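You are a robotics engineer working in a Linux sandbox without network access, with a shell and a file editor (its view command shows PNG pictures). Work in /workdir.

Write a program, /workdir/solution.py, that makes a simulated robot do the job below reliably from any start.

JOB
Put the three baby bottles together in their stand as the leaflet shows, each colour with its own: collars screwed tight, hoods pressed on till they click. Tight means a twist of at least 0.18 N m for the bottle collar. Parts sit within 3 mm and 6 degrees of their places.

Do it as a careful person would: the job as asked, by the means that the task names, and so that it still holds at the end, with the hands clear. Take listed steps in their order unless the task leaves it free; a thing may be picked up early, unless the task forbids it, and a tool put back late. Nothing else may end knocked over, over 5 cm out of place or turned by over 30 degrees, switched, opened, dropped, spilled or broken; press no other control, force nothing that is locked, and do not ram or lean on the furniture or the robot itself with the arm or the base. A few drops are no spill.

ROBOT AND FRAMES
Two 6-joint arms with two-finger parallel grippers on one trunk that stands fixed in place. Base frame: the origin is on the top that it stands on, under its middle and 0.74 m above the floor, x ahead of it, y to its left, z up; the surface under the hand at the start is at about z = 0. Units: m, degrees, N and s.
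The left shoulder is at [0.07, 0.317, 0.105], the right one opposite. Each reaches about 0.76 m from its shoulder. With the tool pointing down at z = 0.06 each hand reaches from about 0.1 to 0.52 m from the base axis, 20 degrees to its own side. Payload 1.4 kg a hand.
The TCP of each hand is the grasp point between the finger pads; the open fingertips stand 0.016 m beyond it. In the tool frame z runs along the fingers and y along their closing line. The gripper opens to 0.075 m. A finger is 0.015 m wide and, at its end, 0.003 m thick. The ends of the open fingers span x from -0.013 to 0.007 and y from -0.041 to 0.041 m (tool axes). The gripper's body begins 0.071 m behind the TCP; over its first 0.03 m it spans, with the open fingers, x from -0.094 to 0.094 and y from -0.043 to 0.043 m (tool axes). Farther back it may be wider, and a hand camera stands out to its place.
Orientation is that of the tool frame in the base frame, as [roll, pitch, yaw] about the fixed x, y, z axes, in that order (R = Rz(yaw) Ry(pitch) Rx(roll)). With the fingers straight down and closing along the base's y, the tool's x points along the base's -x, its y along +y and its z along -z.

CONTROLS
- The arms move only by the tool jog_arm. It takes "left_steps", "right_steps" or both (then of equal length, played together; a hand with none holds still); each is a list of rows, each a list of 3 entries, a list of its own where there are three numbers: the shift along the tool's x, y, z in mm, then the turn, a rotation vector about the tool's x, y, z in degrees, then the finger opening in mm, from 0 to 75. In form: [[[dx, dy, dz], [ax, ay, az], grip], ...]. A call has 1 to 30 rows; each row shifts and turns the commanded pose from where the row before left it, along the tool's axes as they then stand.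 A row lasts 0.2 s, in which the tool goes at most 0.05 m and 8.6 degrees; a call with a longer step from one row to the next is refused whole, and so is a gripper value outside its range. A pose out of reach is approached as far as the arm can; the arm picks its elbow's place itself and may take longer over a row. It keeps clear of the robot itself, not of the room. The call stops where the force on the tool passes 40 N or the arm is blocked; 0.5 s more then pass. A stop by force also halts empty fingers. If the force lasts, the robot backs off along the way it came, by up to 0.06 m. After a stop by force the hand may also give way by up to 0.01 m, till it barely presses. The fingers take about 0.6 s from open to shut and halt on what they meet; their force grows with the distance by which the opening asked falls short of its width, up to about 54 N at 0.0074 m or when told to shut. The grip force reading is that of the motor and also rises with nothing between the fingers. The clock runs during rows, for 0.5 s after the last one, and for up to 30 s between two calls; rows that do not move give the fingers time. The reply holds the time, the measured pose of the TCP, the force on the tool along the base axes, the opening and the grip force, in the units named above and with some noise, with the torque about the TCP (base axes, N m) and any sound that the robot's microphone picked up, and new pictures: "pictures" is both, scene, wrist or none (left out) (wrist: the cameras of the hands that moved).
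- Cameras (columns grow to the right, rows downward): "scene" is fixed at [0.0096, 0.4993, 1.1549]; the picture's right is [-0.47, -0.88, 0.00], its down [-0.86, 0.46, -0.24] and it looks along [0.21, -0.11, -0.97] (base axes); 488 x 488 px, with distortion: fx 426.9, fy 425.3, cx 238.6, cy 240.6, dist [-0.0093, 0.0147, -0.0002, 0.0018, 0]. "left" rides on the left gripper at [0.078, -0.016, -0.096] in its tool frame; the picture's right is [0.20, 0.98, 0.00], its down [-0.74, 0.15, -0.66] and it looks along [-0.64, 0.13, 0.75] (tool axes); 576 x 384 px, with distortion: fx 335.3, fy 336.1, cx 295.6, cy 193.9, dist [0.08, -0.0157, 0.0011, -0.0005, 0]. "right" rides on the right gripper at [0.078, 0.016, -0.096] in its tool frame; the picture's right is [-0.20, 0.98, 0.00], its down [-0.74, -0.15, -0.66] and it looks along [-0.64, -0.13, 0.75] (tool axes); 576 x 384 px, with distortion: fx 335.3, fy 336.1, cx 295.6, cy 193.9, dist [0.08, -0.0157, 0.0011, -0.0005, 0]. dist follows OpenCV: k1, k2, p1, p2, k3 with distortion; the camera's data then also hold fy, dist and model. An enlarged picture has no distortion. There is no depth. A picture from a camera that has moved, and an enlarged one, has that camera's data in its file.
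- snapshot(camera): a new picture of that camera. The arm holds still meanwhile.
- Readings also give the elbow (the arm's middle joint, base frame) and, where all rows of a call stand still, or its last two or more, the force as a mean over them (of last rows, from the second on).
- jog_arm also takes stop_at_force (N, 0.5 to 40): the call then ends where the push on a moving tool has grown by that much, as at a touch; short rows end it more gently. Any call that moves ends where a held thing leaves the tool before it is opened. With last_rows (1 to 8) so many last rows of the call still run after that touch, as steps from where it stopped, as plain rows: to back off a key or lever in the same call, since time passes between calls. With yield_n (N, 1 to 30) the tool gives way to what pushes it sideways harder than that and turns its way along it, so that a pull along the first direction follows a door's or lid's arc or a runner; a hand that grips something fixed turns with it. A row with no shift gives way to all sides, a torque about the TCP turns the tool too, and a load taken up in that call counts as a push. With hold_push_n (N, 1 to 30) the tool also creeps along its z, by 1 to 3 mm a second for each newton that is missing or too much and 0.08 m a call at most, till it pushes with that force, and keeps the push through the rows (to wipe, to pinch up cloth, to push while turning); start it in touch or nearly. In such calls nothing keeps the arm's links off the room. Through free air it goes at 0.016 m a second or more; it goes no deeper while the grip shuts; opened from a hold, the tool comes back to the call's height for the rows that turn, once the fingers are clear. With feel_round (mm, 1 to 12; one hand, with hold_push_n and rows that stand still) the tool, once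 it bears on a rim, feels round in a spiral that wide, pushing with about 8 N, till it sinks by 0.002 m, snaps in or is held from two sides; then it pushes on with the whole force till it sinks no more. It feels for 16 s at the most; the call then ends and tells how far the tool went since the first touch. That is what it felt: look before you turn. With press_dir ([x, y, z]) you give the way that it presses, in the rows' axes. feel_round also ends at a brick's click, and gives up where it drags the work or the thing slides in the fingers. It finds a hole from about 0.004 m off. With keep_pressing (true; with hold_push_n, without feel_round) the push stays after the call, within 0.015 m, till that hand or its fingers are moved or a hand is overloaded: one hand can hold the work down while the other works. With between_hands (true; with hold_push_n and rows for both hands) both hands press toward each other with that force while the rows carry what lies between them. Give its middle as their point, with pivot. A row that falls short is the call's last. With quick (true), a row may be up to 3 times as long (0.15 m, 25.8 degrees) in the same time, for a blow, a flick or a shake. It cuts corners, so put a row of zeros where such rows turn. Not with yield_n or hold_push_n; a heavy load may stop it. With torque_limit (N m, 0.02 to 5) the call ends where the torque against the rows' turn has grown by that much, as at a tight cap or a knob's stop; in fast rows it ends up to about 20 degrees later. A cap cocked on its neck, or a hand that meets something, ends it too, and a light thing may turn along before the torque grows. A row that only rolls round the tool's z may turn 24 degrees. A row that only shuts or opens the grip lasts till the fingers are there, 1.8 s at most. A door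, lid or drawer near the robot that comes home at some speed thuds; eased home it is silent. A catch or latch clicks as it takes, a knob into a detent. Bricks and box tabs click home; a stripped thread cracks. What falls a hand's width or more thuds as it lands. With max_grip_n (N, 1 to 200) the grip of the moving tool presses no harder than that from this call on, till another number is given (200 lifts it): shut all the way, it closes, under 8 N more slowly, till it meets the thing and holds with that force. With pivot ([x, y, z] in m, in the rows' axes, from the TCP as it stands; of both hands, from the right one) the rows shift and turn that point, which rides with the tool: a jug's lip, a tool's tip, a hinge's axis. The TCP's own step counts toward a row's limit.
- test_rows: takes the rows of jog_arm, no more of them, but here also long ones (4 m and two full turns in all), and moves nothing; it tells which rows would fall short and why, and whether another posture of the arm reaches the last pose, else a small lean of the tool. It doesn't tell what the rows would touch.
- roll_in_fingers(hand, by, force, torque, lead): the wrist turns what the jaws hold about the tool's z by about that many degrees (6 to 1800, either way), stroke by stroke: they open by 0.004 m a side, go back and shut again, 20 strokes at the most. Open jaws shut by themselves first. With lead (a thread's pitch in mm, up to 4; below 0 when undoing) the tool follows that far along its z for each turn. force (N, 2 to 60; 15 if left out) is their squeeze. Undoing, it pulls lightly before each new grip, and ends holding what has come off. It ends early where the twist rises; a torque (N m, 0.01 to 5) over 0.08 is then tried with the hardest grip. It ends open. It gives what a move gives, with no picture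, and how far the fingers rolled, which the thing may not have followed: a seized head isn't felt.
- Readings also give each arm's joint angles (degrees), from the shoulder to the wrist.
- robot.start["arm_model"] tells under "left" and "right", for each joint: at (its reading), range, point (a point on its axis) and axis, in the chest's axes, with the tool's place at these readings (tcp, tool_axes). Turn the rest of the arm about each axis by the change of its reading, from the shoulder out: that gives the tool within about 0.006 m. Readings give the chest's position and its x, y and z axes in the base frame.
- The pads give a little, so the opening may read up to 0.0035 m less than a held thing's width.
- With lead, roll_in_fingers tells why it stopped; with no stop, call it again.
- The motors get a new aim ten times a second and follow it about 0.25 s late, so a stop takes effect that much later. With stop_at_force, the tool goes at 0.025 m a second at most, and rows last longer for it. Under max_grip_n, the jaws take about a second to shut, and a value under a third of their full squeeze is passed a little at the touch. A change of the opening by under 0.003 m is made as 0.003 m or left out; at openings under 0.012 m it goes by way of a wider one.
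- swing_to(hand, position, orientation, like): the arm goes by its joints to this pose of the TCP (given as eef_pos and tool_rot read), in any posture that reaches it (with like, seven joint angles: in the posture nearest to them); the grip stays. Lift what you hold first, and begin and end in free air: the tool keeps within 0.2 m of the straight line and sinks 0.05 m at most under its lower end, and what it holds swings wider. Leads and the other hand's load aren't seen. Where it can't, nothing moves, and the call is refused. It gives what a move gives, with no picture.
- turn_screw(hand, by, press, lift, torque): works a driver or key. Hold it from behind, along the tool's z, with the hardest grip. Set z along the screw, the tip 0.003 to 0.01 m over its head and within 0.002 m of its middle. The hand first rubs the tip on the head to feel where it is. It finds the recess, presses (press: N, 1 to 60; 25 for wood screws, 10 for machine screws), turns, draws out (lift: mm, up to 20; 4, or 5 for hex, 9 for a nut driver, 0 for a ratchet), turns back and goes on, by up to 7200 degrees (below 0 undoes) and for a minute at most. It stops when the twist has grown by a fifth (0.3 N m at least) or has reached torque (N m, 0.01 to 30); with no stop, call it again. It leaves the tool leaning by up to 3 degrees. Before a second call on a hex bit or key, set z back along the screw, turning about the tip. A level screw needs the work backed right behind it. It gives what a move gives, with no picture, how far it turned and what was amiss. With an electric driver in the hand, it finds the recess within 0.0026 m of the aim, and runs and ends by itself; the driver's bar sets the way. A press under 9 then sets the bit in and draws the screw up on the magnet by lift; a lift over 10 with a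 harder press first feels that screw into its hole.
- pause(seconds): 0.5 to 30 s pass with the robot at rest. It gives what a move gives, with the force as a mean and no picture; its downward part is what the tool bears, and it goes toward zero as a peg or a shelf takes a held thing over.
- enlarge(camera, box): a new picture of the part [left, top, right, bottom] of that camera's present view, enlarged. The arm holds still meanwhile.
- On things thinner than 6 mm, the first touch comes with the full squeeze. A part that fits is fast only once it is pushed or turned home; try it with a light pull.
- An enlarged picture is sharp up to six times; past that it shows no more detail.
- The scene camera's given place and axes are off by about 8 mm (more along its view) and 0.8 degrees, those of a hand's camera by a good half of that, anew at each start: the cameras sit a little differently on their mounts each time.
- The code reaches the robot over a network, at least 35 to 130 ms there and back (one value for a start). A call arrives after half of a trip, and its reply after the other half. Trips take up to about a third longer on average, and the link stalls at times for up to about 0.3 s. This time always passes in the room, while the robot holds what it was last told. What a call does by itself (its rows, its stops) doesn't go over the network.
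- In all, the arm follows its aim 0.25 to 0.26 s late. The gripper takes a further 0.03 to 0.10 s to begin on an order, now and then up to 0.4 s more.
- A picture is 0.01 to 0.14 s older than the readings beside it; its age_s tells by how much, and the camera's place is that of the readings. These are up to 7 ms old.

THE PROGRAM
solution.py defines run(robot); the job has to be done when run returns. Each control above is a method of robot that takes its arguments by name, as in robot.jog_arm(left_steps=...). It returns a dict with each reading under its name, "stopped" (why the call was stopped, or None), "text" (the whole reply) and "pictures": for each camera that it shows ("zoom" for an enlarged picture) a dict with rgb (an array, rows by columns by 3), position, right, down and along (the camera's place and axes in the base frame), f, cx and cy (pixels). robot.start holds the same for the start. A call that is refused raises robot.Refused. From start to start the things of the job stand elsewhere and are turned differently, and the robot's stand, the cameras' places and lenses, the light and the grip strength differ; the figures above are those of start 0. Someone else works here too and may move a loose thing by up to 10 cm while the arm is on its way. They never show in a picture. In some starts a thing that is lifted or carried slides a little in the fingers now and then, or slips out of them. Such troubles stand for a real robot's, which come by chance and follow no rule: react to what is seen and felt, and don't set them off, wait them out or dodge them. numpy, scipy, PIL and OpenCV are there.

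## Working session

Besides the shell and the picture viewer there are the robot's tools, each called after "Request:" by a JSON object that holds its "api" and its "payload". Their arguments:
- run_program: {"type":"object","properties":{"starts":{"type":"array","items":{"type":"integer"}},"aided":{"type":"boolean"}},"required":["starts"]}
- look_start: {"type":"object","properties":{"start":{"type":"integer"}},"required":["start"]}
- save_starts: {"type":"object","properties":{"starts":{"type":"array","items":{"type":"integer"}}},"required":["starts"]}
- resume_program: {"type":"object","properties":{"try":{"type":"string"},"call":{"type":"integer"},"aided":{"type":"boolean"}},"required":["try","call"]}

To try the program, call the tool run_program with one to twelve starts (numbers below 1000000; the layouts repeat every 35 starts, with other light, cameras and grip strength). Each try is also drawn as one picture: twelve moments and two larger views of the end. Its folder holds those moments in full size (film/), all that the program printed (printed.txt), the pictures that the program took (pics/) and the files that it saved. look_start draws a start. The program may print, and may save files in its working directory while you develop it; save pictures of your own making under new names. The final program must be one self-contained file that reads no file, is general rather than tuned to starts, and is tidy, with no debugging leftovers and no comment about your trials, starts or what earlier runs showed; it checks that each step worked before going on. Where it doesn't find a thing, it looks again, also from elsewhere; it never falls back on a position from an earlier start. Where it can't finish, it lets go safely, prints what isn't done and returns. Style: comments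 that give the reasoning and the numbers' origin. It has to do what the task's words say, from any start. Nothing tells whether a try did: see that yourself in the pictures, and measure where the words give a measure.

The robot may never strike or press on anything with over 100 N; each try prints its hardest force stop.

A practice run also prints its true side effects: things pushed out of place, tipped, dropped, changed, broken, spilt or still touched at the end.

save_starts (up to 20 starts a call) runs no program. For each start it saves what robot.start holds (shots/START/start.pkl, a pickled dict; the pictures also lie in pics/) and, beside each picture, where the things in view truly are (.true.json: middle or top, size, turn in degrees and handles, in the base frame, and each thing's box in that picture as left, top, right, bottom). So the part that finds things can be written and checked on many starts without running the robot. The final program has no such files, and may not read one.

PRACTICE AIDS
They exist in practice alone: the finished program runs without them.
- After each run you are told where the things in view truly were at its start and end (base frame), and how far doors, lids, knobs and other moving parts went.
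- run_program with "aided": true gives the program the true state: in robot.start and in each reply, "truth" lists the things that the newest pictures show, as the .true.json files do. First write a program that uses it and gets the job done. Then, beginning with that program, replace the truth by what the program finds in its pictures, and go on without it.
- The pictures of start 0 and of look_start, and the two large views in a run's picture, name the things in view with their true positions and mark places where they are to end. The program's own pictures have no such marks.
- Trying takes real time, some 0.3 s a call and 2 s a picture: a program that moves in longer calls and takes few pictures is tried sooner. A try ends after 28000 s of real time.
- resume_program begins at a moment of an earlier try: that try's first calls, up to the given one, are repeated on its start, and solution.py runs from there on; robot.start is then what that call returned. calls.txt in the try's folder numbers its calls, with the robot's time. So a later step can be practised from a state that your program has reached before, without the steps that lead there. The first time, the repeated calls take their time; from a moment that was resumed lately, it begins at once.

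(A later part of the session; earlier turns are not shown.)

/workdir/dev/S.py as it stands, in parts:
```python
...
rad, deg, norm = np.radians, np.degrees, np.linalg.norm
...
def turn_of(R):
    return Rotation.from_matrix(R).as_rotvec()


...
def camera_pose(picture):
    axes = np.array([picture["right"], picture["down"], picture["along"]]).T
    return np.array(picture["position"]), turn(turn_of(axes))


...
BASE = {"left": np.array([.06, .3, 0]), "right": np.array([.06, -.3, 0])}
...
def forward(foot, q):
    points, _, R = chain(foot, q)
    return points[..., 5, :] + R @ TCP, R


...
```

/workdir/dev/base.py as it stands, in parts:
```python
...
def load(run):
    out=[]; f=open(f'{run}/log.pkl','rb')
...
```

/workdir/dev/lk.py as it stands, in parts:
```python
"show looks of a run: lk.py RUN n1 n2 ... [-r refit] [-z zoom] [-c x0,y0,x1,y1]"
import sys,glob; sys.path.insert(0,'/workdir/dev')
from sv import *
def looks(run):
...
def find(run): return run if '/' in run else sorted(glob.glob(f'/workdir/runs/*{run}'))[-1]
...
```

```bash
cd /workdir && cat > /tmp/g.py <<'E'
import sys; sys.path.insert(0,'/workdir/dev')
from lk import *
np.set_printoptions(precision=3,suppress=True,linewidth=220)
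for run in sorted(glob.glob('/workdir/runs/02[89]_*')):
    K=looks(run); L=load(run); out=[]
    for n in sorted(K):
        d=K[n]; pic=L[n][3]['pictures'][d['side']]
        p,R=forward(BASE[d['side']],d['motors']); pc,Rc=p+R@d['mount'][0],R@d['mount'][1]
        P,A=camera_pose(pic); out.append((n,1000*norm(P-pc),deg(norm(turn_of(A.T@Rc)))))
    out=np.array(out); bad=out[(out[:,1]>1.5)|(out[:,2]>.5)]
    print(run[-9:],np.median(out[:,1:],0),bad.round(1).tolist())
E
python3 /tmp/g.py; python3 - <<'E'
import sys; sys.path.insert(0,'/workdir/dev')
from lk import *
L=load(find('029_start28'))
for n in (128,129,130,131,132,133): print(n,L[n][1],L[n][3]['text'][:420].replace('\n',' | '),'\n')
E
```

```text
8_start11 [0.952 0.086] [[10.0, 1.7, 0.1], [12.0, 2.2, 0.1], [16.0, 1.5, 0.1], [23.0, 2.0, 0.1], [25.0, 2.2, 0.1], [35.0, 1.8, 0.2], [41.0, 1.7, 0.1], [43.0, 2.0, 0.2], [51.0, 2.2, 0.1], [53.0, 1.9, 0.1], [62.0, 1.6, 0.1], [74.0, 1.7, 0.1], [76.0, 1.5, 0.1], [82.0, 1.7, 0.1], [84.0, 2.6, 0.1], [86.0, 1.6, 0.1], [93.0, 2.5, 0.1], [95.0, 1.6, 0.1], [101.0, 2.2, 0.1], [107.0, 2.0, 0.1], [109.0, 2.0, 0.1], [111.0, 2.2, 0.1], [113.0, 1.9, 0.1], [187.0, 1.7, 0.1], [189.0, 1.8, 0.1], [192.0, 1.8, 0.1], [198.0, 2.1, 0.1], [208.0, 1.5, 0.1], [215.0, 1.8, 0.1], [230.0, 2.1, 0.1], [232.0, 1.6, 0.1], [234.0, 1.8, 0.1], [238.0, 2.5, 0.1], [242.0, 2.0, 0.1], [269.0, 2.3, 0.1], [310.0, 1.8, 0.1], [313.0, 1.8, 0.1], [317.0, 1.9, 0.1], [331.0, 1.6, 0.1], [359.0, 1.7, 0.1], [362.0, 1.7, 0.1], [386.0, 1.9, 0.1], [434.0, 1.8, 0.1], [443.0, 2.1, 0.1], [452.0, 2.1, 0.2], [462.0, 1.6, 0.2], [471.0, 1.9, 0.1], [480.0, 2.3, 0.2], [487.0, 2.2, 0.1], [494.0, 2.0, 0.1], [501.0, 2.0, 0.1], [509.0, 2.2, 0.1], [518.0, 2.5, 0.2], [527.0, 1.7, 0.1], [536.0, 2.1, 0.2], [545.0, 2.0, 0.1], [553.0, 2.1,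 0.1], [561.0, 2.1, 0.1], [638.0, 2.0, 0.2], [668.0, 1.5, 0.1]]
8_start13 [0.961 0.119] [[12.0, 2.3, 0.1], [14.0, 2.0, 0.2], [16.0, 2.7, 0.2], [24.0, 2.5, 0.2], [26.0, 2.2, 0.2], [36.0, 2.3, 0.2], [42.0, 1.5, 0.2], [44.0, 1.9, 0.1], [52.0, 2.6, 0.2], [56.0, 1.8, 0.2], [73.0, 1.6, 0.1], [77.0, 2.4, 0.2], [79.0, 2.3, 0.2], [95.0, 1.6, 0.1], [97.0, 2.6, 0.2], [99.0, 2.6, 0.1], [101.0, 2.4, 0.1], [105.0, 1.8, 0.2], [113.0, 1.8, 0.1], [115.0, 3.1, 0.2], [118.0, 2.7, 0.2], [120.0, 2.7, 0.2], [160.0, 1.6, 0.1], [174.0, 1.7, 0.2], [193.0, 1.6, 0.1], [195.0, 1.6, 0.1], [198.0, 2.0, 0.2], [202.0, 1.6, 0.2], [204.0, 1.6, 0.2], [206.0, 2.0, 0.3], [207.0, 2.1, 0.3], [208.0, 2.1, 0.3], [210.0, 2.0, 0.2], [214.0, 1.7, 0.2], [219.0, 1.6, 0.2], [233.0, 1.6, 0.1], [239.0, 1.7, 0.2], [242.0, 2.4, 0.2], [253.0, 2.3, 0.1], [255.0, 1.9, 0.1], [257.0, 2.0, 0.1], [261.0, 2.3, 0.1], [265.0, 2.1, 0.1], [267.0, 1.9, 0.1], [290.0, 1.8, 0.1], [291.0, 1.8, 0.1], [294.0, 2.3, 0.2], [298.0, 2.1, 0.1], [300.0, 2.0, 0.2], [302.0, 1.9, 0.2], [303.0, 1.9, 0.2], [304.0, 1.9, 0.2], [306.0, 1.8, 0.3], [307.0, 1.8, 0.2], [309.0, 1.6, 0.2], [313.0, 1.6, 0.2], [316.0, 2.0, 0.1], [342.0, 2.1, 0.1], [354.0, 1.9, 0.2], [356.0, 2.0, 0.3], [357.0, 2.0, 0.3], [358.0, 2.0, 0.3], [360.0, 1.8, 0.3], [364.0, 2.0, 0.2], [434.0, 2.0, 0.2], [439.0, 1.5, 0.2], [841.0, 2.0, 0.1], [864.0, 1.9, 0.2], [877.0, 1.6, 0.0]]
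8_start15 [0.933 0.086] [[23.0, 2.2, 0.1], [25.0, 2.2, 0.1], [33.0, 1.7, 0.1], [77.0, 1.6, 0.1], [81.0, 1.9, 0.1], [85.0, 2.0, 0.1], [95.0, 1.6, 0.1], [97.0, 1.8, 0.1], [106.0, 1.5, 0.1], [159.0, 2.1, 0.1], [172.0, 1.6, 0.1], [178.0, 1.7, 0.1], [195.0, 2.4, 0.1], [197.0, 1.8, 0.2], [199.0, 1.8, 0.1], [203.0, 2.1, 0.1], [239.0, 1.8, 0.1], [242.0, 1.9, 0.1], [244.0, 1.8, 0.1], [248.0, 1.9, 0.1], [267.0, 1.7, 0.2], [269.0, 2.3, 0.1], [273.0, 2.0, 0.1], [409.0, 1.9, 0.1], [423.0, 1.5, 0.1], [425.0, 1.6, 0.2], [665.0, 1.9, 0.1], [667.0, 1.6, 0.1], [675.0, 1.9, 0.1], [677.0, 1.5, 0.2], [680.0, 1.8, 0.1], [684.0, 1.5, 0.1], [689.0, 2.5, 0.2], [708.0, 2.4, 0.1], [711.0, 2.2, 0.1], [717.0, 2.4, 0.1], [719.0, 1.7, 0.1], [721.0, 1.9, 0.1]]
8_start17 [1.193 0.093] [[12.0, 2.0, 0.2], [16.0, 1.5, 0.1], [23.0, 2.9, 0.1], [25.0, 2.9, 0.2], [35.0, 1.5, 0.2], [46.0, 1.9, 0.1], [54.0, 1.6, 0.1], [56.0, 2.7, 0.1], [58.0, 2.1, 0.1], [64.0, 1.7, 0.1], [66.0, 2.6, 0.1], [68.0, 1.7, 0.1], [70.0, 2.3, 0.1], [74.0, 2.2, 0.1], [76.0, 2.0, 0.1], [78.0, 2.3, 0.1], [82.0, 1.5, 0.1], [95.0, 2.3, 0.2], [97.0, 2.1, 0.1], [107.0, 2.2, 0.1], [109.0, 1.7, 0.1], [111.0, 1.5, 0.1], [122.0, 1.7, 0.1], [127.0, 1.6, 0.1], [129.0, 1.8, 0.1], [156.0, 1.9, 0.1], [159.0, 2.3, 0.1], [164.0, 2.2, 0.1], [166.0, 2.4, 0.1], [168.0, 2.3, 0.1], [170.0, 2.2, 0.2], [175.0, 2.5, 0.1], [191.0, 2.4, 0.2], [193.0, 2.1, 0.2], [195.0, 2.3, 0.1], [199.0, 2.1, 0.1], [202.0, 1.5, 0.1], [214.0, 3.1, 0.1], [216.0, 3.0, 0.2], [218.0, 2.9, 0.1], [219.0, 3.1, 0.2], [220.0, 3.1, 0.2], [221.0, 3.0, 0.2], [225.0, 3.0, 0.1], [228.0, 2.3, 0.1], [260.0, 1.8, 0.1], [262.0, 2.4, 0.1], [264.0, 2.6, 0.1], [266.0, 2.1, 0.2], [268.0, 2.7, 0.1], [269.0, 2.7, 0.1], [273.0, 2.5, 0.1], [275.0, 1.8, 0.1], [278.0, 1.9, 0.1], [280.0, 2.4, 0.1], [283.0, 2.2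, 0.1], [287.0, 2.3, 0.1], [289.0, 2.3, 0.3], [292.0, 1.7, 0.1], [294.0, 1.7, 0.1], [300.0, 2.0, 0.1], [303.0, 2.8, 0.1], [372.0, 1.7, 0.1], [380.0, 1.6, 0.1], [410.0, 1.6, 0.1], [416.0, 1.6, 0.1], [424.0, 1.5, 0.1], [428.0, 1.7, 0.1], [673.0, 2.3, 0.1], [684.0, 1.7, 0.1], [688.0, 1.8, 0.1], [690.0, 1.8, 0.1], [693.0, 1.8, 0.1], [698.0, 1.8, 0.1], [700.0, 2.1, 0.1], [711.0, 2.3, 0.1], [717.0, 1.9, 0.1], [719.0, 1.7, 0.1], [751.0, 2.4, 0.2], [753.0, 2.1, 0.1], [756.0, 2.1, 0.1], [760.0, 2.0, 0.2], [762.0, 2.1, 0.0], [764.0, 1.7, 0.1], [766.0, 1.7, 0.1], [773.0, 1.9, 0.1]]
8_start18 [1.126 0.082] [[12.0, 1.9, 0.0], [16.0, 2.0, 0.1], [24.0, 2.7, 0.1], [26.0, 2.6, 0.1], [32.0, 1.8, 0.1], [34.0, 2.2, 0.1], [38.0, 2.1, 0.1], [40.0, 1.8, 0.1], [42.0, 2.2, 0.1], [47.0, 1.7, 0.0], [55.0, 1.5, 0.1], [57.0, 1.7, 0.1], [61.0, 2.7, 0.1], [63.0, 2.4, 0.1], [65.0, 2.0, 0.1], [67.0, 2.1, 0.1], [69.0, 1.6, 0.1], [71.0, 1.8, 0.0], [73.0, 1.7, 0.0], [77.0, 2.0, 0.1], [79.0, 2.5, 0.0], [82.0, 1.9, 0.1], [84.0, 1.6, 0.0], [86.0, 2.1, 0.1], [94.0, 2.5, 0.1], [96.0, 2.2, 0.1], [100.0, 2.1, 0.1], [103.0, 1.7, 0.1], [158.0, 1.7, 0.1], [167.0, 1.8, 0.1], [169.0, 1.9, 0.1], [171.0, 1.6, 0.1], [175.0, 1.7, 0.1], [202.0, 1.9, 0.1], [204.0, 2.0, 0.1], [206.0, 2.0, 0.1], [209.0, 2.0, 0.1], [213.0, 2.1, 0.1], [215.0, 1.7, 0.0], [217.0, 1.7, 0.0], [223.0, 1.9, 0.0], [225.0, 2.2, 0.1], [228.0, 2.4, 0.1], [254.0, 1.9, 0.1], [266.0, 1.9, 0.1], [272.0, 2.0, 0.1], [277.0, 2.2, 0.0], [291.0, 2.9, 0.1], [294.0, 2.7, 0.1], [299.0, 2.5, 0.1], [301.0, 2.0, 0.1], [303.0, 1.8, 0.1], [305.0, 2.0, 0.1], [307.0, 1.8, 0.1], [311.0, 1.6, 0.1], [316.0, 1.7, 0.1], [321.0, 2.0, 0.0], [326.0, 1.6, 0.0], [331.0, 2.1, 0.0], [342.0, 2.3, 0.1], [344.0, 2.5, 0.1], [346.0, 2.1, 0.1], [350.0, 2.3, 0.1], [352.0, 2.0, 0.1], [378.0,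 2.1, 0.1], [380.0, 1.8, 0.1], [383.0, 1.6, 0.1], [401.0, 1.5, 0.1], [466.0, 1.8, 0.1], [468.0, 1.6, 0.1], [472.0, 1.6, 0.1], [476.0, 1.7, 0.2], [478.0, 1.5, 0.1], [727.0, 2.1, 0.1], [729.0, 1.8, 0.1], [732.0, 1.8, 0.1], [736.0, 1.8, 0.1], [738.0, 1.6, 0.1], [741.0, 1.6, 0.1], [750.0, 1.8, 0.1], [765.0, 2.6, 0.4], [768.0, 1.7, 0.2], [772.0, 1.8, 0.1], [786.0, 2.5, 0.1], [788.0, 2.1, 0.0]]
8_start19 [1.248 0.123] [[10.0, 1.6, 0.2], [12.0, 3.1, 0.1], [14.0, 2.1, 0.1], [24.0, 2.0, 0.1], [26.0, 2.7, 0.1], [28.0, 1.9, 0.1], [34.0, 2.1, 0.1], [36.0, 2.4, 0.1], [45.0, 2.4, 0.2], [47.0, 2.8, 0.1], [49.0, 2.4, 0.1], [61.0, 1.9, 0.1], [63.0, 2.2, 0.2], [65.0, 2.0, 0.1], [68.0, 1.9, 0.2], [74.0, 1.7, 0.2], [78.0, 1.6, 0.0], [84.0, 1.6, 0.2], [94.0, 1.5, 0.1], [96.0, 2.4, 0.1], [98.0, 1.6, 0.1], [100.0, 1.9, 0.1], [102.0, 1.7, 0.0], [106.0, 1.7, 0.1], [130.0, 2.0, 0.1], [153.0, 2.1, 0.1], [156.0, 2.2, 0.1], [160.0, 2.4, 0.1], [167.0, 1.5, 0.1], [172.0, 1.9, 0.1], [178.0, 1.7, 0.1], [187.0, 1.6, 0.2], [207.0, 1.8, 0.1], [230.0, 2.2, 0.1], [236.0, 1.6, 0.1], [242.0, 1.9, 0.1], [244.0, 1.9, 0.2], [247.0, 1.6, 0.1], [249.0, 1.9, 0.2], [251.0, 1.8, 0.1], [253.0, 2.0, 0.1], [259.0, 1.8, 0.1], [260.0, 1.8, 0.1], [262.0, 1.7, 0.2], [265.0, 2.4, 0.1], [275.0, 1.5, 0.1], [277.0, 1.9, 0.2], [279.0, 1.9, 0.2], [282.0, 2.1, 0.1], [286.0, 1.6, 0.1], [288.0, 2.0, 0.1], [292.0, 1.9, 0.1], [304.0, 1.7, 0.1], [306.0, 1.9, 0.1], [308.0, 2.5, 0.2], [310.0, 2.4, 0.2], [314.0, 2.4, 0.2], [318.0, 1.9, 0.1], [320.0, 1.7, 0.1], [323.0, 1.7, 0.1], [329.0, 1.6, 0.2], [347.0, 2.4, 0.1], [370.0, 2.0, 0.1], [400.0, 2.6, 0.2], [402.0, 1.5, 0.2], [405.0, 1.6, 0.1], [417.0, 1.7, 0.1], [425.0, 1.6, 0.1], [458.0, 2.2, 0.1], [460.0, 2.0, 0.1], [463.0, 2.0, 0.1], [468.0, 2.1, 0.2], [470.0, 1.7, 0.2], [473.0, 1.5, 0.1],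 [475.0, 1.6, 0.1], [479.0, 1.5, 0.2], [689.0, 1.7, 0.2], [700.0, 1.8, 0.1], [704.0, 1.8, 0.1], [715.0, 1.8, 0.2], [718.0, 1.6, 0.1], [728.0, 1.5, 0.1], [756.0, 2.6, 0.2], [769.0, 1.6, 0.1]]
8_start20 [1.118 0.133] [[12.0, 1.7, 0.1], [23.0, 2.6, 0.1], [25.0, 2.5, 0.2], [33.0, 1.6, 0.1], [35.0, 1.7, 0.0], [37.0, 2.1, 0.0], [39.0, 1.6, 0.2], [52.0, 1.7, 0.1], [60.0, 1.6, 0.1], [70.0, 1.9, 0.2], [78.0, 1.8, 0.1], [92.0, 1.8, 0.1], [100.0, 1.7, 0.2], [104.0, 1.6, 0.1], [147.0, 1.6, 0.1], [155.0, 1.5, 0.2], [165.0, 1.9, 0.2], [169.0, 1.5, 0.1], [173.0, 1.9, 0.1], [209.0, 2.7, 0.2], [211.0, 2.3, 0.2], [213.0, 2.2, 0.2], [217.0, 2.6, 0.1], [221.0, 2.8, 0.1], [236.0, 1.9, 0.1], [238.0, 2.2, 0.1], [240.0, 2.0, 0.2], [245.0, 2.1, 0.1], [252.0, 1.5, 0.2], [262.0, 2.9, 0.2], [265.0, 2.6, 0.2], [269.0, 2.9, 0.1], [282.0, 1.8, 0.2], [300.0, 1.6, 0.1], [308.0, 1.5, 0.1], [333.0, 2.2, 0.2], [336.0, 1.8, 0.2], [339.0, 1.7, 0.2], [343.0, 1.8, 0.2], [345.0, 1.5, 0.1], [347.0, 2.1, 0.1], [353.0, 1.6, 0.1], [358.0, 1.6, 0.0], [361.0, 2.5, 0.2], [364.0, 2.5, 0.2], [370.0, 2.7, 0.2], [399.0, 1.5, 0.1], [405.0, 1.6, 0.0], [419.0, 1.9, 0.2], [422.0, 2.0, 0.2], [426.0, 2.2, 0.1], [654.0, 1.5, 0.1], [672.0, 2.3, 0.1], [675.0, 1.8, 0.2], [678.0, 1.9, 0.2], [682.0, 2.0, 0.1], [684.0, 1.9, 0.2], [686.0, 1.7, 0.1], [688.0, 1.6, 0.1], [693.0, 2.1, 0.1], [696.0, 2.3, 0.1], [699.0, 2.0, 0.1], [703.0, 1.7, 0.2], [708.0, 1.7, 0.2]]
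8_start22 [0.99  0.091] [[14.0, 1.6, 0.1], [24.0, 2.5, 0.1], [26.0, 2.1, 0.1], [32.0, 1.7, 0.1], [34.0, 2.1, 0.1], [57.0, 2.0, 0.1], [59.0, 1.6, 0.1], [72.0, 1.5, 0.1], [74.0, 1.7, 0.1], [78.0, 1.9, 0.1], [80.0, 1.7, 0.1], [96.0, 2.0, 0.1], [98.0, 2.1, 0.1], [104.0, 1.5, 0.1], [151.0, 2.3, 0.1], [153.0, 1.9, 0.1], [156.0, 1.8, 0.1], [160.0, 1.6, 0.1], [165.0, 1.6, 0.2], [167.0, 1.6, 0.2], [173.0, 1.7, 0.0], [176.0, 2.0, 0.1], [179.0, 2.0, 0.1], [183.0, 2.1, 0.1], [199.0, 1.5, 0.1], [212.0, 1.6, 0.0], [214.0, 1.6, 0.1], [217.0, 1.5, 0.1], [218.0, 1.6, 0.1], [219.0, 1.6, 0.1], [220.0, 1.6, 0.1], [228.0, 1.5, 0.1], [250.0, 1.6, 0.1], [260.0, 1.9, 0.2], [276.0, 1.6, 0.1], [279.0, 1.7, 0.1], [281.0, 1.6, 0.1], [283.0, 1.7, 0.1], [287.0, 1.9, 0.2], [290.0, 1.7, 0.1], [336.0, 2.5, 0.1], [363.0, 1.6, 0.1], [367.0, 2.0, 0.1], [370.0, 1.7, 0.2], [417.0, 1.7, 0.1], [420.0, 1.6, 0.1], [423.0, 2.2, 0.1], [427.0, 2.1, 0.1], [429.0, 1.8, 0.1], [435.0, 1.9, 0.2], [443.0, 1.7, 0.1], [517.0, 1.6, 0.1], [648.0, 1.6, 0.1], [676.0, 1.7, 0.1], [716.0, 1.7, 0.1], [725.0, 1.7, 0.1]]
8_start24 [0.978 0.082] [[16.0, 1.6, 0.1], [26.0, 2.2, 0.1], [38.0, 1.6, 0.2], [40.0, 1.7, 0.1], [98.0, 2.2, 0.1], [100.0, 1.9, 0.0], [195.0, 1.6, 0.1], [198.0, 1.8, 0.1], [202.0, 1.7, 0.1], [241.0, 1.5, 0.1], [264.0, 1.9, 0.0], [266.0, 1.6, 0.1], [268.0, 1.7, 0.1], [272.0, 1.9, 0.1], [367.0, 1.7, 0.1], [373.0, 1.6, 0.0], [419.0, 2.0, 0.1], [482.0, 1.5, 0.2]]
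8_start25 [1.382 0.098] [[10.0, 1.6, 0.1], [12.0, 2.1, 0.0], [14.0, 2.1, 0.1], [16.0, 2.6, 0.1], [24.0, 2.3, 0.1], [26.0, 2.5, 0.1], [34.0, 1.9, 0.1], [36.0, 1.9, 0.1], [42.0, 2.2, 0.1], [44.0, 2.7, 0.1], [46.0, 1.7, 0.1], [50.0, 1.7, 0.0], [52.0, 1.7, 0.1], [60.0, 2.2, 0.2], [62.0, 2.4, 0.1], [69.0, 2.4, 0.1], [71.0, 2.5, 0.1], [75.0, 1.9, 0.1], [79.0, 1.7, 0.1], [81.0, 1.6, 0.1], [83.0, 2.2, 0.0], [85.0, 2.5, 0.1], [87.0, 2.1, 0.1], [89.0, 2.2, 0.1], [92.0, 1.9, 0.1], [94.0, 2.4, 0.1], [102.0, 2.0, 0.1], [104.0, 2.6, 0.1], [110.0, 2.0, 0.1], [112.0, 1.5, 0.1], [117.0, 1.7, 0.1], [119.0, 1.9, 0.0], [123.0, 2.0, 0.1], [125.0, 1.7, 0.1], [127.0, 3.1, 0.1], [129.0, 1.8, 0.1], [135.0, 1.5, 0.1], [139.0, 2.2, 0.1], [141.0, 2.1, 0.1], [145.0, 2.3, 0.0], [147.0, 2.0, 0.1], [150.0, 1.6, 0.1], [152.0, 2.5, 0.2], [154.0, 2.4, 0.1], [234.0, 2.2, 0.2], [237.0, 2.2, 0.1], [241.0, 2.2, 0.1], [243.0, 2.1, 0.1], [245.0, 1.9, 0.1], [247.0, 1.9, 0.1], [251.0, 2.0, 0.1], [257.0, 1.7, 0.1], [278.0, 2.5, 0.1], [282.0, 2.3, 0.1], [291.0, 2.4, 0.1], [295.0, 2.6, 0.1], [300.0, 2.6, 0.1], [304.0, 1.6, 0.2], [310.0, 1.5, 0.1], [315.0, 1.9, 0.1], [329.0, 2.6, 0.3], [331.0, 2.6, 0.2], [333.0, 2.4, 0.1], [337.0, 2.4, 0.1], [339.0, 2.5, 0.1], [341.0, 1.6, 0.1], [363.0, 2.6, 0.1], [383.0, 1.6, 0.1], [389.0, 2.0, 0.0], [398.0, 1.5, 0.1], [411.0, 1.5, 0.1], [437.0, 1.6, 0.2], [440.0, 1.6, 0.1], [444.0, 1.6, 0.1], [457.0, 2.0, 0.1], [460.0, 1.9, 0.1], [463.0, 2.1, 0.1], [467.0, 1.7, 0.1], [482.0, 2.6, 0.1], [491.0, 2.8, 0.1], [500.0, 2.4, 0.1], [510.0, 2.6, 0.1], [520.0, 2.4, 0.1], [530.0, 2.6, 0.1], [539.0, 2.6, 0.1], [547.0, 2.2, 0.1], [554.0, 2.3, 0.1], [563.0, 2.6, 0.1], [572.0, 2.7, 0.1], [582.0, 2.7, 0.1], [591.0, 2.8, 0.1], [601.0, 2.4, 0.1], [610.0, 2.2, 0.0], [618.0, 2.5, 0.1], [625.0, 2.4, 0.1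], [635.0, 2.3, 0.2], [645.0, 2.1, 0.1], [655.0, 2.5, 0.1], [664.0, 2.5, 0.1], [673.0, 2.3, 0.1], [682.0, 2.5, 0.1], [690.0, 1.9, 0.2], [698.0, 2.6, 0.2], [702.0, 1.7, 0.1], [713.0, 1.6, 0.2], [723.0, 1.9, 0.1], [747.0, 2.1, 0.1], [750.0, 1.9, 0.1], [755.0, 2.3, 0.1], [763.0, 2.0, 0.1], [766.0, 2.1, 0.1], [773.0, 2.5, 0.1], [775.0, 2.0, 0.2], [777.0, 1.8, 0.1], [783.0, 2.2, 0.1], [785.0, 1.7, 0.1], [789.0, 2.6, 0.1], [791.0, 2.7, 0.1], [793.0, 2.0, 0.1], [801.0, 1.7, 0.1], [803.0, 2.4, 0.1], [805.0, 2.2, 0.1], [807.0, 2.2, 0.1], [820.0, 1.7, 0.1]]
8_start26 [1.359 0.123] [[12.0, 2.4, 0.1], [29.0, 2.1, 0.1], [31.0, 2.6, 0.1], [33.0, 1.6, 0.1], [43.0, 2.2, 0.1], [48.0, 1.8, 0.2], [54.0, 1.8, 0.2], [56.0, 2.8, 0.2], [58.0, 1.9, 0.2], [62.0, 1.7, 0.1], [64.0, 1.9, 0.1], [66.0, 1.8, 0.2], [73.0, 1.9, 0.2], [75.0, 2.5, 0.2], [83.0, 1.8, 0.2], [85.0, 2.1, 0.2], [87.0, 2.8, 0.2], [90.0, 3.2, 0.2], [92.0, 1.9, 0.2], [94.0, 3.1, 0.1], [96.0, 2.5, 0.1], [106.0, 2.6, 0.2], [108.0, 2.8, 0.2], [110.0, 1.5, 0.2], [136.0, 2.0, 0.2], [139.0, 2.0, 0.2], [145.0, 2.3, 0.2], [147.0, 2.3, 0.1], [150.0, 2.4, 0.1], [153.0, 2.2, 0.1], [158.0, 2.6, 0.1], [160.0, 1.5, 0.2], [162.0, 2.2, 0.2], [165.0, 1.8, 0.1], [170.0, 2.0, 0.2], [172.0, 2.2, 0.1], [174.0, 2.3, 0.1], [176.0, 2.4, 0.1], [181.0, 2.2, 0.2], [185.0, 1.6, 0.1], [188.0, 1.5, 0.1], [193.0, 1.6, 0.0], [195.0, 2.5, 0.2], [197.0, 2.3, 0.3], [200.0, 2.3, 0.2], [204.0, 2.4, 0.2], [207.0, 2.0, 0.2], [209.0, 1.9, 0.1], [212.0, 2.2, 0.1], [218.0, 2.4, 0.1], [220.0, 2.0, 0.1], [222.0, 1.6, 0.1], [225.0, 2.5, 0.1], [228.0, 2.2, 0.1], [232.0, 2.1, 0.1], [238.0, 2.2, 0.2], [281.0, 1.9, 0.1], [300.0, 1.7, 0.1], [326.0, 1.5, 0.1], [328.0, 1.5, 0.1], [330.0, 1.6, 0.2], [333.0, 1.6, 0.2], [339.0, 1.9, 0.2], [341.0, 1.6, 0.1], [354.0, 1.6, 0.2], [365.0,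 1.6, 0.1], [371.0, 1.8, 0.1], [374.0, 1.8, 0.1], [380.0, 2.0, 0.1], [382.0, 1.5, 0.2], [384.0, 1.7, 0.1], [419.0, 2.1, 0.2], [423.0, 1.7, 0.2], [429.0, 1.7, 0.2], [444.0, 2.5, 0.2], [452.0, 2.6, 0.2], [460.0, 2.1, 0.2], [468.0, 2.4, 0.2], [477.0, 2.5, 0.2], [487.0, 2.3, 0.2], [496.0, 2.5, 0.2], [504.0, 2.3, 0.2], [511.0, 2.5, 0.1], [520.0, 2.8, 0.2], [530.0, 2.6, 0.2], [539.0, 2.6, 0.2], [548.0, 2.7, 0.1], [557.0, 2.7, 0.2], [565.0, 2.4, 0.2], [572.0, 3.1, 0.1], [669.0, 2.2, 0.1], [692.0, 2.7, 0.2], [694.0, 2.3, 0.1], [697.0, 2.5, 0.1], [702.0, 2.2, 0.2]]
8_start27 [1.703 0.085] [[8.0, 1.7, 0.1], [10.0, 1.8, 0.0], [12.0, 2.0, 0.1], [23.0, 3.4, 0.1], [25.0, 3.5, 0.0], [27.0, 3.3, 0.0], [33.0, 2.4, 0.1], [41.0, 1.7, 0.1], [45.0, 3.0, 0.1], [49.0, 3.0, 0.1], [51.0, 2.0, 0.1], [53.0, 3.7, 0.1], [65.0, 3.8, 0.1], [67.0, 3.1, 0.1], [69.0, 1.6, 0.1], [71.0, 2.8, 0.1], [74.0, 2.6, 0.1], [78.0, 1.9, 0.1], [80.0, 2.3, 0.1], [82.0, 3.2, 0.1], [84.0, 2.2, 0.1], [87.0, 2.4, 0.1], [91.0, 1.6, 0.1], [95.0, 3.7, 0.1], [97.0, 3.1, 0.0], [100.0, 2.5, 0.1], [102.0, 1.8, 0.0], [106.0, 1.9, 0.1], [112.0, 1.7, 0.1], [114.0, 2.9, 0.0], [120.0, 2.6, 0.1], [133.0, 1.6, 0.1], [135.0, 1.8, 0.1], [136.0, 1.8, 0.1], [137.0, 1.8, 0.1], [139.0, 1.5, 0.1], [143.0, 1.5, 0.0], [148.0, 2.1, 0.0], [151.0, 2.3, 0.0], [156.0, 2.1, 0.1], [169.0, 2.7, 0.1], [181.0, 3.2, 0.1], [183.0, 3.1, 0.1], [185.0, 2.8, 0.1], [189.0, 2.7, 0.0], [194.0, 1.6, 0.1], [198.0, 1.8, 0.0], [203.0, 1.7, 0.0], [205.0, 2.5, 0.2], [207.0, 2.6, 0.2], [209.0, 2.7, 0.2], [211.0, 2.7, 0.1], [212.0, 2.6, 0.2], [213.0, 2.6, 0.2], [214.0, 2.6, 0.2], [218.0, 2.4, 0.0], [220.0, 1.7, 0.1], [221.0, 1.7, 0.1], [223.0, 1.6, 0.1], [224.0, 1.6, 0.1], [226.0, 2.1, 0.0], [229.0, 1.8, 0.1], [253.0, 1.9, 0.1], [255.0, 2.1, 0.1], [258.0, 2.2, 0.1], [262.0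, 2.1, 0.1], [264.0, 1.9, 0.0], [266.0, 2.1, 0.1], [269.0, 2.1, 0.1], [273.0, 2.2, 0.1], [276.0, 2.5, 0.1], [282.0, 2.2, 0.0], [285.0, 2.4, 0.1], [290.0, 2.2, 0.1], [292.0, 1.6, 0.1], [311.0, 2.3, 0.1], [313.0, 2.3, 0.0], [315.0, 2.1, 0.1], [318.0, 2.0, 0.1], [322.0, 2.3, 0.1], [331.0, 1.6, 0.1], [338.0, 1.6, 0.1], [342.0, 1.7, 0.1], [355.0, 2.5, 0.0], [358.0, 2.7, 0.1], [363.0, 2.4, 0.0], [365.0, 1.5, 0.1], [367.0, 1.5, 0.1], [369.0, 2.0, 0.1], [373.0, 1.8, 0.1], [382.0, 1.8, 0.1], [384.0, 2.9, 0.1], [387.0, 2.9, 0.1], [392.0, 2.8, 0.1], [394.0, 2.2, 0.1], [396.0, 1.9, 0.1], [398.0, 1.8, 0.1], [399.0, 1.7, 0.1], [403.0, 1.8, 0.1], [406.0, 1.9, 0.1], [410.0, 1.9, 0.1], [414.0, 2.1, 0.1], [417.0, 3.0, 0.1], [419.0, 1.8, 0.1], [426.0, 1.5, 0.1], [430.0, 1.6, 0.1], [432.0, 1.5, 0.1], [437.0, 1.8, 0.0], [439.0, 2.4, 0.1], [450.0, 1.8, 0.1], [452.0, 1.7, 0.1], [454.0, 1.6, 0.1], [456.0, 1.7, 0.0], [464.0, 2.6, 0.1], [467.0, 2.4, 0.1], [471.0, 2.3, 0.0], [490.0, 2.8, 0.1], [499.0, 2.9, 0.1], [508.0, 2.8, 0.1], [518.0, 2.5, 0.1], [527.0, 2.7, 0.1], [536.0, 2.7, 0.0], [544.0, 2.7, 0.1], [552.0, 2.9, 0.1], [559.0, 2.5, 0.1], [568.0, 3.1, 0.1], [577.0, 2.7, 0.1], [586.0, 2.9, 0.1], [595.0, 2.8, 0.0], [604.0, 2.7, 0.0], [612.0, 2.8, 0.1], [619.0, 2.9, 0.1], [627.0, 2.7, 0.0], [635.0, 2.5, 0.1], [644.0, 2.6, 0.1], [653.0, 2.8, 0.0], [662.0, 2.5, 0.0], [670.0, 2.8, 0.1], [678.0, 2.4, 0.0], [695.0, 1.6, 0.1], [697.0, 1.6, 0.1], [699.0, 1.6, 0.1], [705.0, 1.6, 0.1], [716.0, 1.5, 0.1], [734.0, 2.9, 0.1], [737.0, 3.1, 0.1], [741.0, 3.0, 0.1]]
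< truncated lines 13-18 >
..., [33.0, 1.6, 0.1], [39.0, 2.1, 0.1], [66.0, 1.7, 0.1], [90.0, 1.7, 0.1], [93.0, 1.7, 0.1], [95.0, 1.6, 0.1], [105.0, 2.1, 0.1], [117.0, 1.6, 0.1], [142.0, 1.7, 0.0], [145.0, 1.7, 0.0], [147.0, 1.6, 0.1], [158.0, 1.5, 0.0], [165.0, 1.8, 0.1], [172.0, 1.6, 0.0], [185.0, 1.7, 0.1], [187.0, 1.8, 0.1], [189.0, 2.1, 0.2], [207.0, 1.5, 0.1], [209.0, 1.5, 0.1], [212.0, 1.8, 0.1], [214.0, 1.8, 0.2], [218.0, 1.9, 0.1], [257.0, 1.6, 0.2], [260.0, 1.7, 0.1], [264.0, 1.7, 0.1], [269.0, 1.8, 0.2], [304.0, 1.8, 0.1], [308.0, 1.6, 0.1], [357.0, 1.5, 0.1], [364.0, 1.5, 0.1], [432.0, 1.7, 0.2], [434.0, 1.5, 0.1], [630.0, 1.6, 0.2], [648.0, 1.7, 0.2], [680.0, 1.6, 0.1], [683.0, 1.8, 0.2], [687.0, 2.0, 0.1], [713.0, 1.6, 0.0], [732.0, 1.7, 0.1], [736.0, 1.9, 0.1], [740.0, 1.8, 0.1], [745.0, 1.7, 0.1], [747.0, 1.6, 0.0], [749.0, 1.5, 0.2], [756.0, 1.5, 0.1]]
_start141 [1.47  0.128] [[23.0, 3.0, 0.2], [25.0, 3.1, 0.2], [35.0, 2.0, 0.2], [37.0, 2.4, 0.2], [39.0, 1.6, 0.1], [41.0, 2.3, 0.1], [43.0, 3.6, 0.2], [45.0, 2.1, 0.2], [49.0, 2.7, 0.2], [51.0, 2.7, 0.2], [53.0, 1.5, 0.1], [57.0, 2.6, 0.1], [63.0, 2.5, 0.1], [67.0, 2.5, 0.1], [69.0, 3.0, 0.2], [77.0, 1.7, 0.0], [81.0, 3.1, 0.1], [83.0, 3.5, 0.2], [85.0, 3.1, 0.2], [89.0, 1.5, 0.2], [91.0, 1.8, 0.1], [93.0, 3.0, 0.2], [95.0, 2.9, 0.2], [97.0, 1.5, 0.1], [101.0, 3.0, 0.2], [103.0, 1.9, 0.1], [108.0, 1.6, 0.1], [111.0, 1.6, 0.1], [115.0, 1.8, 0.1], [117.0, 2.2, 0.0], [120.0, 2.1, 0.0], [122.0, 2.0, 0.2], [126.0, 1.8, 0.0], [129.0, 1.5, 0.0], [164.0, 2.6, 0.1], [166.0, 2.9, 0.1], [168.0, 2.6, 0.1], [172.0, 3.0, 0.0], [178.0, 2.8, 0.1], [190.0, 3.0, 0.2], [192.0, 2.8, 0.3], [194.0, 3.2, 0.2], [195.0, 3.3, 0.3], [198.0, 3.0, 0.2], [201.0, 3.0, 0.1], [204.0, 3.2, 0.2], [207.0, 3.2, 0.2], [213.0, 3.1, 0.2], [216.0,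 3.1, 0.3], [231.0, 3.0, 0.2], [233.0, 3.0, 0.4], [235.0, 2.7, 0.1], [237.0, 3.0, 0.2], [240.0, 2.7, 0.2], [242.0, 2.8, 0.1], [244.0, 3.0, 0.3], [247.0, 3.0, 0.2], [252.0, 3.0, 0.2], [255.0, 1.7, 0.1], [257.0, 2.7, 0.2], [261.0, 1.8, 0.1], [264.0, 2.1, 0.2], [269.0, 1.9, 0.2], [274.0, 1.7, 0.2], [282.0, 1.5, 0.1], [284.0, 1.8, 0.2], [286.0, 2.7, 0.2], [312.0, 3.3, 0.2], [315.0, 3.1, 0.2], [320.0, 2.8, 0.2], [362.0, 1.7, 0.0], [367.0, 1.7, 0.1], [401.0, 3.3, 0.1], [404.0, 2.1, 0.1], [407.0, 1.9, 0.2], [411.0, 2.1, 0.1], [426.0, 2.2, 0.2], [434.0, 2.1, 0.1], [443.0, 2.2, 0.1], [452.0, 2.4, 0.2], [461.0, 2.6, 0.1], [470.0, 2.1, 0.2], [479.0, 2.4, 0.1], [489.0, 2.4, 0.1], [497.0, 2.3, 0.1], [505.0, 2.4, 0.1], [512.0, 2.4, 0.1], [520.0, 2.3, 0.2], [529.0, 2.3, 0.2], [538.0, 2.6, 0.1], [547.0, 2.5, 0.1], [556.0, 2.2, 0.1], [564.0, 2.1, 0.2], [572.0, 2.0, 0.1], [579.0, 2.0, 0.2], [588.0, 2.2, 0.2], [597.0, 2.2, 0.1], [606.0, 2.1, 0.2], [615.0, 1.9, 0.2], [624.0, 2.1, 0.2], [632.0, 2.4, 0.2], [640.0, 2.1, 0.2], [666.0, 1.8, 0.1], [668.0, 1.6, 0.1], [687.0, 1.5, 0.1], [689.0, 2.3, 0.1], [692.0, 2.1, 0.1], [696.0, 2.7, 0.1]]
9_start28 [0.873 0.09 ] [[12.0, 1.8, 0.1], [16.0, 1.5, 0.2], [23.0, 1.8, 0.1], [25.0, 1.7, 0.2], [35.0, 1.5, 0.1], [46.0, 1.8, 0.2], [50.0, 1.6, 0.2], [54.0, 1.6, 0.0], [56.0, 1.7, 0.1], [65.0, 2.0, 0.1], [73.0, 1.9, 0.1], [81.0, 1.9, 0.1], [83.0, 1.6, 0.1], [85.0, 2.1, 0.2], [87.0, 2.2, 0.2], [93.0, 1.5, 0.1], [103.0, 1.8, 0.2], [105.0, 1.9, 0.1], [121.0, 1.9, 0.0], [123.0, 1.9, 0.2], [281.0, 1.7, 0.1], [299.0, 2.4, 0.1], [378.0, 2.2, 0.2], [389.0, 1.6, 0.1], [421.0, 2.0, 0.0], [424.0, 1.7, 0.1], [426.0, 1.6, 0.1], [433.0, 1.6, 0.1], [437.0, 1.5, 0.3], [438.0, 1.7, 0.3], [439.0, 1.7, 0.3], [521.0, 1.5, 0.2], [568.0, 1.6, 0.1], [592.0, 1.5, 0.1], [606.0, 1.7,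 0.2], [768.0, 1.7, 0.1], [772.0, 3.3, 0.7], [774.0, 1.5, 0.1], [778.0, 1.6, 0.0], [792.0, 1.9, 0.1], [804.0, 1.6, 0.1]]
9_start29 [1.465 0.085] [[10.0, 1.8, 0.1], [12.0, 2.9, 0.0], [14.0, 2.3, 0.1], [16.0, 2.6, 0.1], [24.0, 3.3, 0.1], [26.0, 3.0, 0.2], [42.0, 2.9, 0.2], [44.0, 2.7, 0.1], [47.0, 1.7, 0.1], [49.0, 1.8, 0.1], [51.0, 2.1, 0.1], [65.0, 4.0, 0.1], [67.0, 2.8, 0.1], [69.0, 3.6, 0.1], [71.0, 1.7, 0.0], [74.0, 1.8, 0.0], [76.0, 2.8, 0.2], [78.0, 2.6, 0.1], [80.0, 2.0, 0.2], [86.0, 2.7, 0.1], [90.0, 1.6, 0.1], [92.0, 2.7, 0.1], [99.0, 1.8, 0.1], [101.0, 3.0, 0.1], [103.0, 3.3, 0.1], [105.0, 2.5, 0.1], [107.0, 1.6, 0.1], [113.0, 2.0, 0.1], [115.0, 2.0, 0.2], [117.0, 2.1, 0.2], [186.0, 1.7, 0.1], [188.0, 2.5, 0.1], [191.0, 2.6, 0.1], [195.0, 2.2, 0.1], [197.0, 2.3, 0.1], [199.0, 1.8, 0.1], [201.0, 1.7, 0.1], [203.0, 2.1, 0.0], [207.0, 2.4, 0.1], [209.0, 3.2, 0.0], [211.0, 1.7, 0.1], [216.0, 1.6, 0.1], [232.0, 1.9, 0.1], [233.0, 1.9, 0.1], [234.0, 1.9, 0.1], [235.0, 1.9, 0.1], [240.0, 1.8, 0.1], [242.0, 1.6, 0.1], [244.0, 2.7, 0.1], [252.0, 1.7, 0.1], [255.0, 2.8, 0.1], [261.0, 3.2, 0.1], [263.0, 2.3, 0.1], [269.0, 2.7, 0.1], [277.0, 2.6, 0.1], [288.0, 3.5, 0.1], [290.0, 3.9, 0.1], [293.0, 3.7, 0.1], [296.0, 3.7, 0.1], [300.0, 4.1, 0.2], [302.0, 2.9, 0.1], [325.0, 2.7, 0.1], [336.0, 1.5, 0.0], [338.0, 1.5, 0.1], [340.0, 1.6, 0.0], [343.0, 1.6, 0.1], [347.0, 1.7, 0.1], [349.0, 3.5, 0.2], [362.0, 1.6, 0.1], [364.0, 1.5, 0.1], [373.0, 1.9, 0.4], [378.0, 2.4, 0.1], [402.0, 1.9, 0.1], [417.0, 1.7, 0.1], [426.0, 1.7, 0.1], [428.0, 2.0, 0.2], [443.0, 1.6, 0.1], [452.0, 2.3, 0.1], [462.0, 2.7, 0.2], [472.0, 3.0, 0.2], [481.0, 3.0, 0.2], [490.0, 2.7, 0.2], [500.0, 2.4, 0.1], [508.0, 2.6, 0.2], [517.0, 2.6, 0.2], [521.0, 1.9, 0.1], [524.0, 3.4, 0.2], [532.0, 2.9, 0.2], [540.0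, 3.1, 0.1], [549.0, 3.2, 0.2], [558.0, 2.9, 0.2], [568.0, 3.1, 0.2], [577.0, 3.6, 0.3], [585.0, 3.0, 0.1], [593.0, 1.7, 0.1], [603.0, 1.9, 0.1], [632.0, 1.6, 0.2], [651.0, 1.5, 0.2], [660.0, 1.6, 0.2], [678.0, 1.7, 0.2], [694.0, 1.5, 0.1], [698.0, 2.0, 0.1], [700.0, 1.8, 0.1], [702.0, 1.6, 0.0], [709.0, 1.7, 0.1], [711.0, 1.5, 0.1], [723.0, 1.6, 0.1], [725.0, 1.5, 0.1], [746.0, 2.4, 0.2], [749.0, 2.0, 0.1], [753.0, 2.1, 0.1], [764.0, 1.7, 0.1], [773.0, 1.6, 0.1], [786.0, 1.8, 0.1]]
9_start31 [1.282 0.099] [[16.0, 1.5, 0.0], [26.0, 2.0, 0.1], [30.0, 1.6, 0.2], [32.0, 2.0, 0.1], [34.0, 2.4, 0.1], [36.0, 2.3, 0.1], [44.0, 2.3, 0.1], [53.0, 2.6, 0.1], [55.0, 2.3, 0.1], [57.0, 2.4, 0.2], [66.0, 1.6, 0.1], [76.0, 1.7, 0.1], [83.0, 2.1, 0.1], [85.0, 2.8, 0.1], [87.0, 2.3, 0.1], [89.0, 2.3, 0.2], [95.0, 2.3, 0.2], [101.0, 2.0, 0.1], [103.0, 2.6, 0.2], [118.0, 1.5, 0.1], [132.0, 2.1, 0.1], [133.0, 2.1, 0.2], [140.0, 2.3, 0.1], [142.0, 1.7, 0.1], [190.0, 1.7, 0.1], [197.0, 2.0, 0.1], [212.0, 1.8, 0.1], [214.0, 1.7, 0.2], [218.0, 1.6, 0.1], [262.0, 2.3, 0.1], [265.0, 2.1, 0.1], [267.0, 1.9, 0.2], [270.0, 2.1, 0.1], [274.0, 3.8, 0.2], [291.0, 2.7, 0.1], [293.0, 2.3, 0.1], [296.0, 2.9, 0.2], [300.0, 2.7, 0.1], [324.0, 1.7, 0.1], [343.0, 1.5, 0.0], [390.0, 1.6, 0.1], [425.0, 1.5, 0.1], [429.0, 1.9, 0.1], [444.0, 1.8, 0.1], [447.0, 1.7, 0.1], [453.0, 1.7, 0.1], [481.0, 1.6, 0.1], [487.0, 1.6, 0.1], [493.0, 1.5, 0.1], [498.0, 2.1, 0.2], [507.0, 2.0, 0.2], [517.0, 2.1, 0.2], [526.0, 1.9, 0.2], [535.0, 2.3, 0.1], [544.0, 2.2, 0.2], [552.0, 2.0, 0.2], [561.0, 2.4, 0.2], [568.0, 1.9, 0.2], [577.0, 1.9, 0.3], [586.0, 2.2, 0.2], [595.0, 2.1, 0.2], [604.0, 2.6, 0.2], [613.0, 2.3, 0.1], [621.0, 1.9, 0.2], [629.0, 2.1, 0.1], [636.0, 2.3, 0.2], [645.0, 2.5, 0.2], [654.0, 2.3, 0.3], [663.0, 2.1,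 0.3], [671.0, 2.4, 0.3], [679.0, 2.4, 0.2], [686.0, 2.4, 0.2], [693.0, 2.1, 0.3], [697.0, 1.9, 0.1], [699.0, 1.5, 0.1], [702.0, 1.6, 0.1], [706.0, 1.9, 0.1], [715.0, 1.5, 0.0], [721.0, 1.8, 0.1], [723.0, 1.7, 0.1], [726.0, 1.8, 0.1], [732.0, 1.6, 0.1], [746.0, 2.5, 0.2]]
9_start33 [1.189 0.105] [[10.0, 1.5, 0.1], [12.0, 2.3, 0.1], [14.0, 2.1, 0.1], [24.0, 1.7, 0.1], [26.0, 2.5, 0.1], [28.0, 2.0, 0.1], [32.0, 2.1, 0.1], [34.0, 2.5, 0.1], [36.0, 2.4, 0.0], [38.0, 2.2, 0.1], [40.0, 1.7, 0.1], [42.0, 1.7, 0.1], [44.0, 1.8, 0.1], [46.0, 1.5, 0.1], [50.0, 1.8, 0.1], [52.0, 2.3, 0.1], [54.0, 2.4, 0.1], [62.0, 1.9, 0.1], [64.0, 2.9, 0.1], [66.0, 2.6, 0.1], [70.0, 2.3, 0.1], [72.0, 1.7, 0.1], [74.0, 1.8, 0.1], [76.0, 2.4, 0.1], [78.0, 2.7, 0.1], [84.0, 2.6, 0.1], [86.0, 1.6, 0.1], [92.0, 1.9, 0.1], [95.0, 2.0, 0.0], [97.0, 1.5, 0.1], [99.0, 2.1, 0.1], [101.0, 1.8, 0.1], [103.0, 1.7, 0.1], [105.0, 2.4, 0.1], [107.0, 1.7, 0.1], [113.0, 1.7, 0.1], [117.0, 1.6, 0.1], [123.0, 1.7, 0.1], [137.0, 1.6, 0.0], [162.0, 2.3, 0.1], [184.0, 1.5, 0.1], [196.0, 1.9, 0.1], [203.0, 1.9, 0.1], [205.0, 2.3, 0.1], [207.0, 1.9, 0.1], [210.0, 1.6, 0.1], [214.0, 1.8, 0.1], [228.0, 2.6, 0.1], [245.0, 2.3, 0.1], [247.0, 2.5, 0.1], [249.0, 2.8, 0.2], [251.0, 2.8, 0.0], [254.0, 2.1, 0.2], [256.0, 2.7, 0.1], [260.0, 2.2, 0.1], [262.0, 2.8, 0.1], [267.0, 2.4, 0.1], [269.0, 2.1, 0.1], [271.0, 2.5, 0.1], [272.0, 2.5, 0.1], [279.0, 1.6, 0.1], [296.0, 2.1, 0.1], [324.0, 1.9, 0.1], [326.0, 2.0, 0.1], [361.0, 1.6, 0.1], [370.0, 1.6, 0.1], [388.0, 1.6, 0.1], [392.0, 1.6, 0.1], [396.0, 1.6, 0.1], [414.0, 1.8, 0.1], [468.0, 1.8, 0.1], [477.0, 2.1, 0.1], [485.0, 1.8, 0.1], [494.0, 1.8, 0.1], [503.0, 2.0, 0.1], [512.0, 2.1, 0.1], [520.0, 2.0, 0.1], [527.0, 1.8, 0.1], [534.0, 1.9, 0.1], [543.0, 1.9, 0.1], [551.0, 1.9, 0.1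], [560.0, 1.7, 0.1], [569.0, 2.0, 0.1], [579.0, 2.0, 0.2], [587.0, 2.0, 0.2], [596.0, 2.2, 0.1], [613.0, 1.8, 0.1], [641.0, 1.5, 0.1], [658.0, 1.5, 0.1], [682.0, 2.1, 0.3], [694.0, 2.0, 0.1], [696.0, 1.7, 0.1], [720.0, 2.4, 0.1]]
9_start34 [1.048 0.095] [[10.0, 1.5, 0.1], [12.0, 1.9, 0.1], [14.0, 1.5, 0.2], [16.0, 2.2, 0.2], [24.0, 3.0, 0.2], [26.0, 2.2, 0.1], [36.0, 2.4, 0.1], [38.0, 1.8, 0.1], [45.0, 1.5, 0.1], [47.0, 2.9, 0.1], [49.0, 1.5, 0.2], [51.0, 1.9, 0.1], [53.0, 1.7, 0.1], [57.0, 2.3, 0.1], [59.0, 1.6, 0.0], [67.0, 2.5, 0.1], [69.0, 1.9, 0.1], [71.0, 2.1, 0.1], [75.0, 3.1, 0.1], [77.0, 1.7, 0.0], [79.0, 1.8, 0.1], [85.0, 2.0, 0.2], [87.0, 1.9, 0.2], [89.0, 2.0, 0.1], [93.0, 1.9, 0.1], [95.0, 2.0, 0.1], [97.0, 1.6, 0.1], [101.0, 1.9, 0.1], [103.0, 2.2, 0.0], [105.0, 2.4, 0.1], [108.0, 1.8, 0.1], [111.0, 1.6, 0.1], [155.0, 3.2, 0.1], [177.0, 2.9, 0.1], [179.0, 1.8, 0.1], [182.0, 1.6, 0.1], [186.0, 1.7, 0.1], [188.0, 2.3, 0.1], [190.0, 2.0, 0.1], [193.0, 2.2, 0.1], [197.0, 2.6, 0.1], [212.0, 1.8, 0.1], [214.0, 1.9, 0.0], [216.0, 1.8, 0.0], [220.0, 1.8, 0.1], [222.0, 3.1, 0.2], [224.0, 2.0, 0.1], [226.0, 1.6, 0.0], [233.0, 1.8, 0.1], [235.0, 1.6, 0.1], [237.0, 1.7, 0.1], [243.0, 1.8, 0.1], [245.0, 2.1, 0.1], [247.0, 1.6, 0.1], [290.0, 1.8, 0.1], [335.0, 2.1, 0.1], [352.0, 1.7, 0.1], [354.0, 1.7, 0.1], [608.0, 2.0, 0.0], [619.0, 1.7, 0.1], [625.0, 1.6, 0.1], [627.0, 1.7, 0.1], [629.0, 1.7, 0.1], [637.0, 1.7, 0.2], [640.0, 1.9, 0.1]]
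128 jog_arm time_s: 290.0 | left_eef_pos: [0.3544, 0.7177, 0.1498] | left_tool_rot: [179.0, 25.5, -121.2] | left_ft_force: [1.9, 1.2, -0.3] | left_mean force: [-0.25, -1.18, -1.33] | left_ft_torque: [0.04, -0.04, 0.0] | left_opening: 0.0691 | left_gripper_force: 0.0 | left_joint angles: [-54.2, 49.0, 0.0, 29.5, 76.1, 93.0, 4.2] | left_elbow: [0.1881, 0.4779, 0.2778] | right_eef_pos: [0.1049, -0.4752, 0.2034] | right_tool_rot: [-179.1, 19.8, 105.0] | ri 

129 snapshot taken 

130 jog_arm time_s: 291.6 | left_eef_pos: [0.3554, 0.7203, 0.152] | left_tool_rot: [178.9, 26.4, -121.2] | left_ft_force: [2.7, 3.4, 1.3] | left_mean force: [0.8, 0.72, 0.65] | left_ft_torque: [0.03, 0.01, -0.05] | left_opening: 0.0691 | left_gripper_force: 0.0 | left_joint angles: [-54.3, 49.1, 0.0, 29.1, 75.6, 93.1, 4.1] | left_elbow: [0.1881, 0.4779, 0.2778] | right_eef_pos: [0.1049, -0.4752, 0.2034] | right_tool_rot: [-179.1, 19.8, 105.0] | right_f 

131 jog_arm time_s: 294.6 | left_eef_pos: [0.165, 0.5731, 0.1916] | left_tool_rot: [-149.7, 8.3, -80.3] | left_ft_force: [-0.6, 2.0, 0.7] | left_mean force: [-0.17, 1.76, 0.64] | left_ft_torque: [-0.05, 0.05, -0.02] | left_opening: 0.075 | left_gripper_force: 0.0 | left_joint angles: [-86.2, -1.4, 0.0, 95.5, 70.3, 62.5, 15.0] | left_elbow: [0.061, 0.3138, 0.3689] | right_eef_pos: [0.1049, -0.4752, 0.2034] | right_tool_rot: [-179.1, 19.8, 105.0] | right 

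132 snapshot taken 

133 jog_arm time_s: 299.0 | left_eef_pos: [0.3704, 0.7205, 0.3217] | left_tool_rot: [-128.7, 9.8, -24.6] | left_ft_force: [1.7, 3.9, 3.3] | left_mean force: [-1.13, -1.11, -0.45] | left_ft_torque: [-0.02, 0.01, -0.06] | left_opening: 0.075 | left_gripper_force: 0.0 | left_joint angles: [-53.4, 21.4, 0.0, 51.9, 56.6, 105.5, 90.1] | left_elbow: [0.1289, 0.3931, 0.3511] | right_eef_pos: [0.1049, -0.4751, 0.2034] | right_tool_rot: [-179.1, 19.8, 105.0] | r 
```

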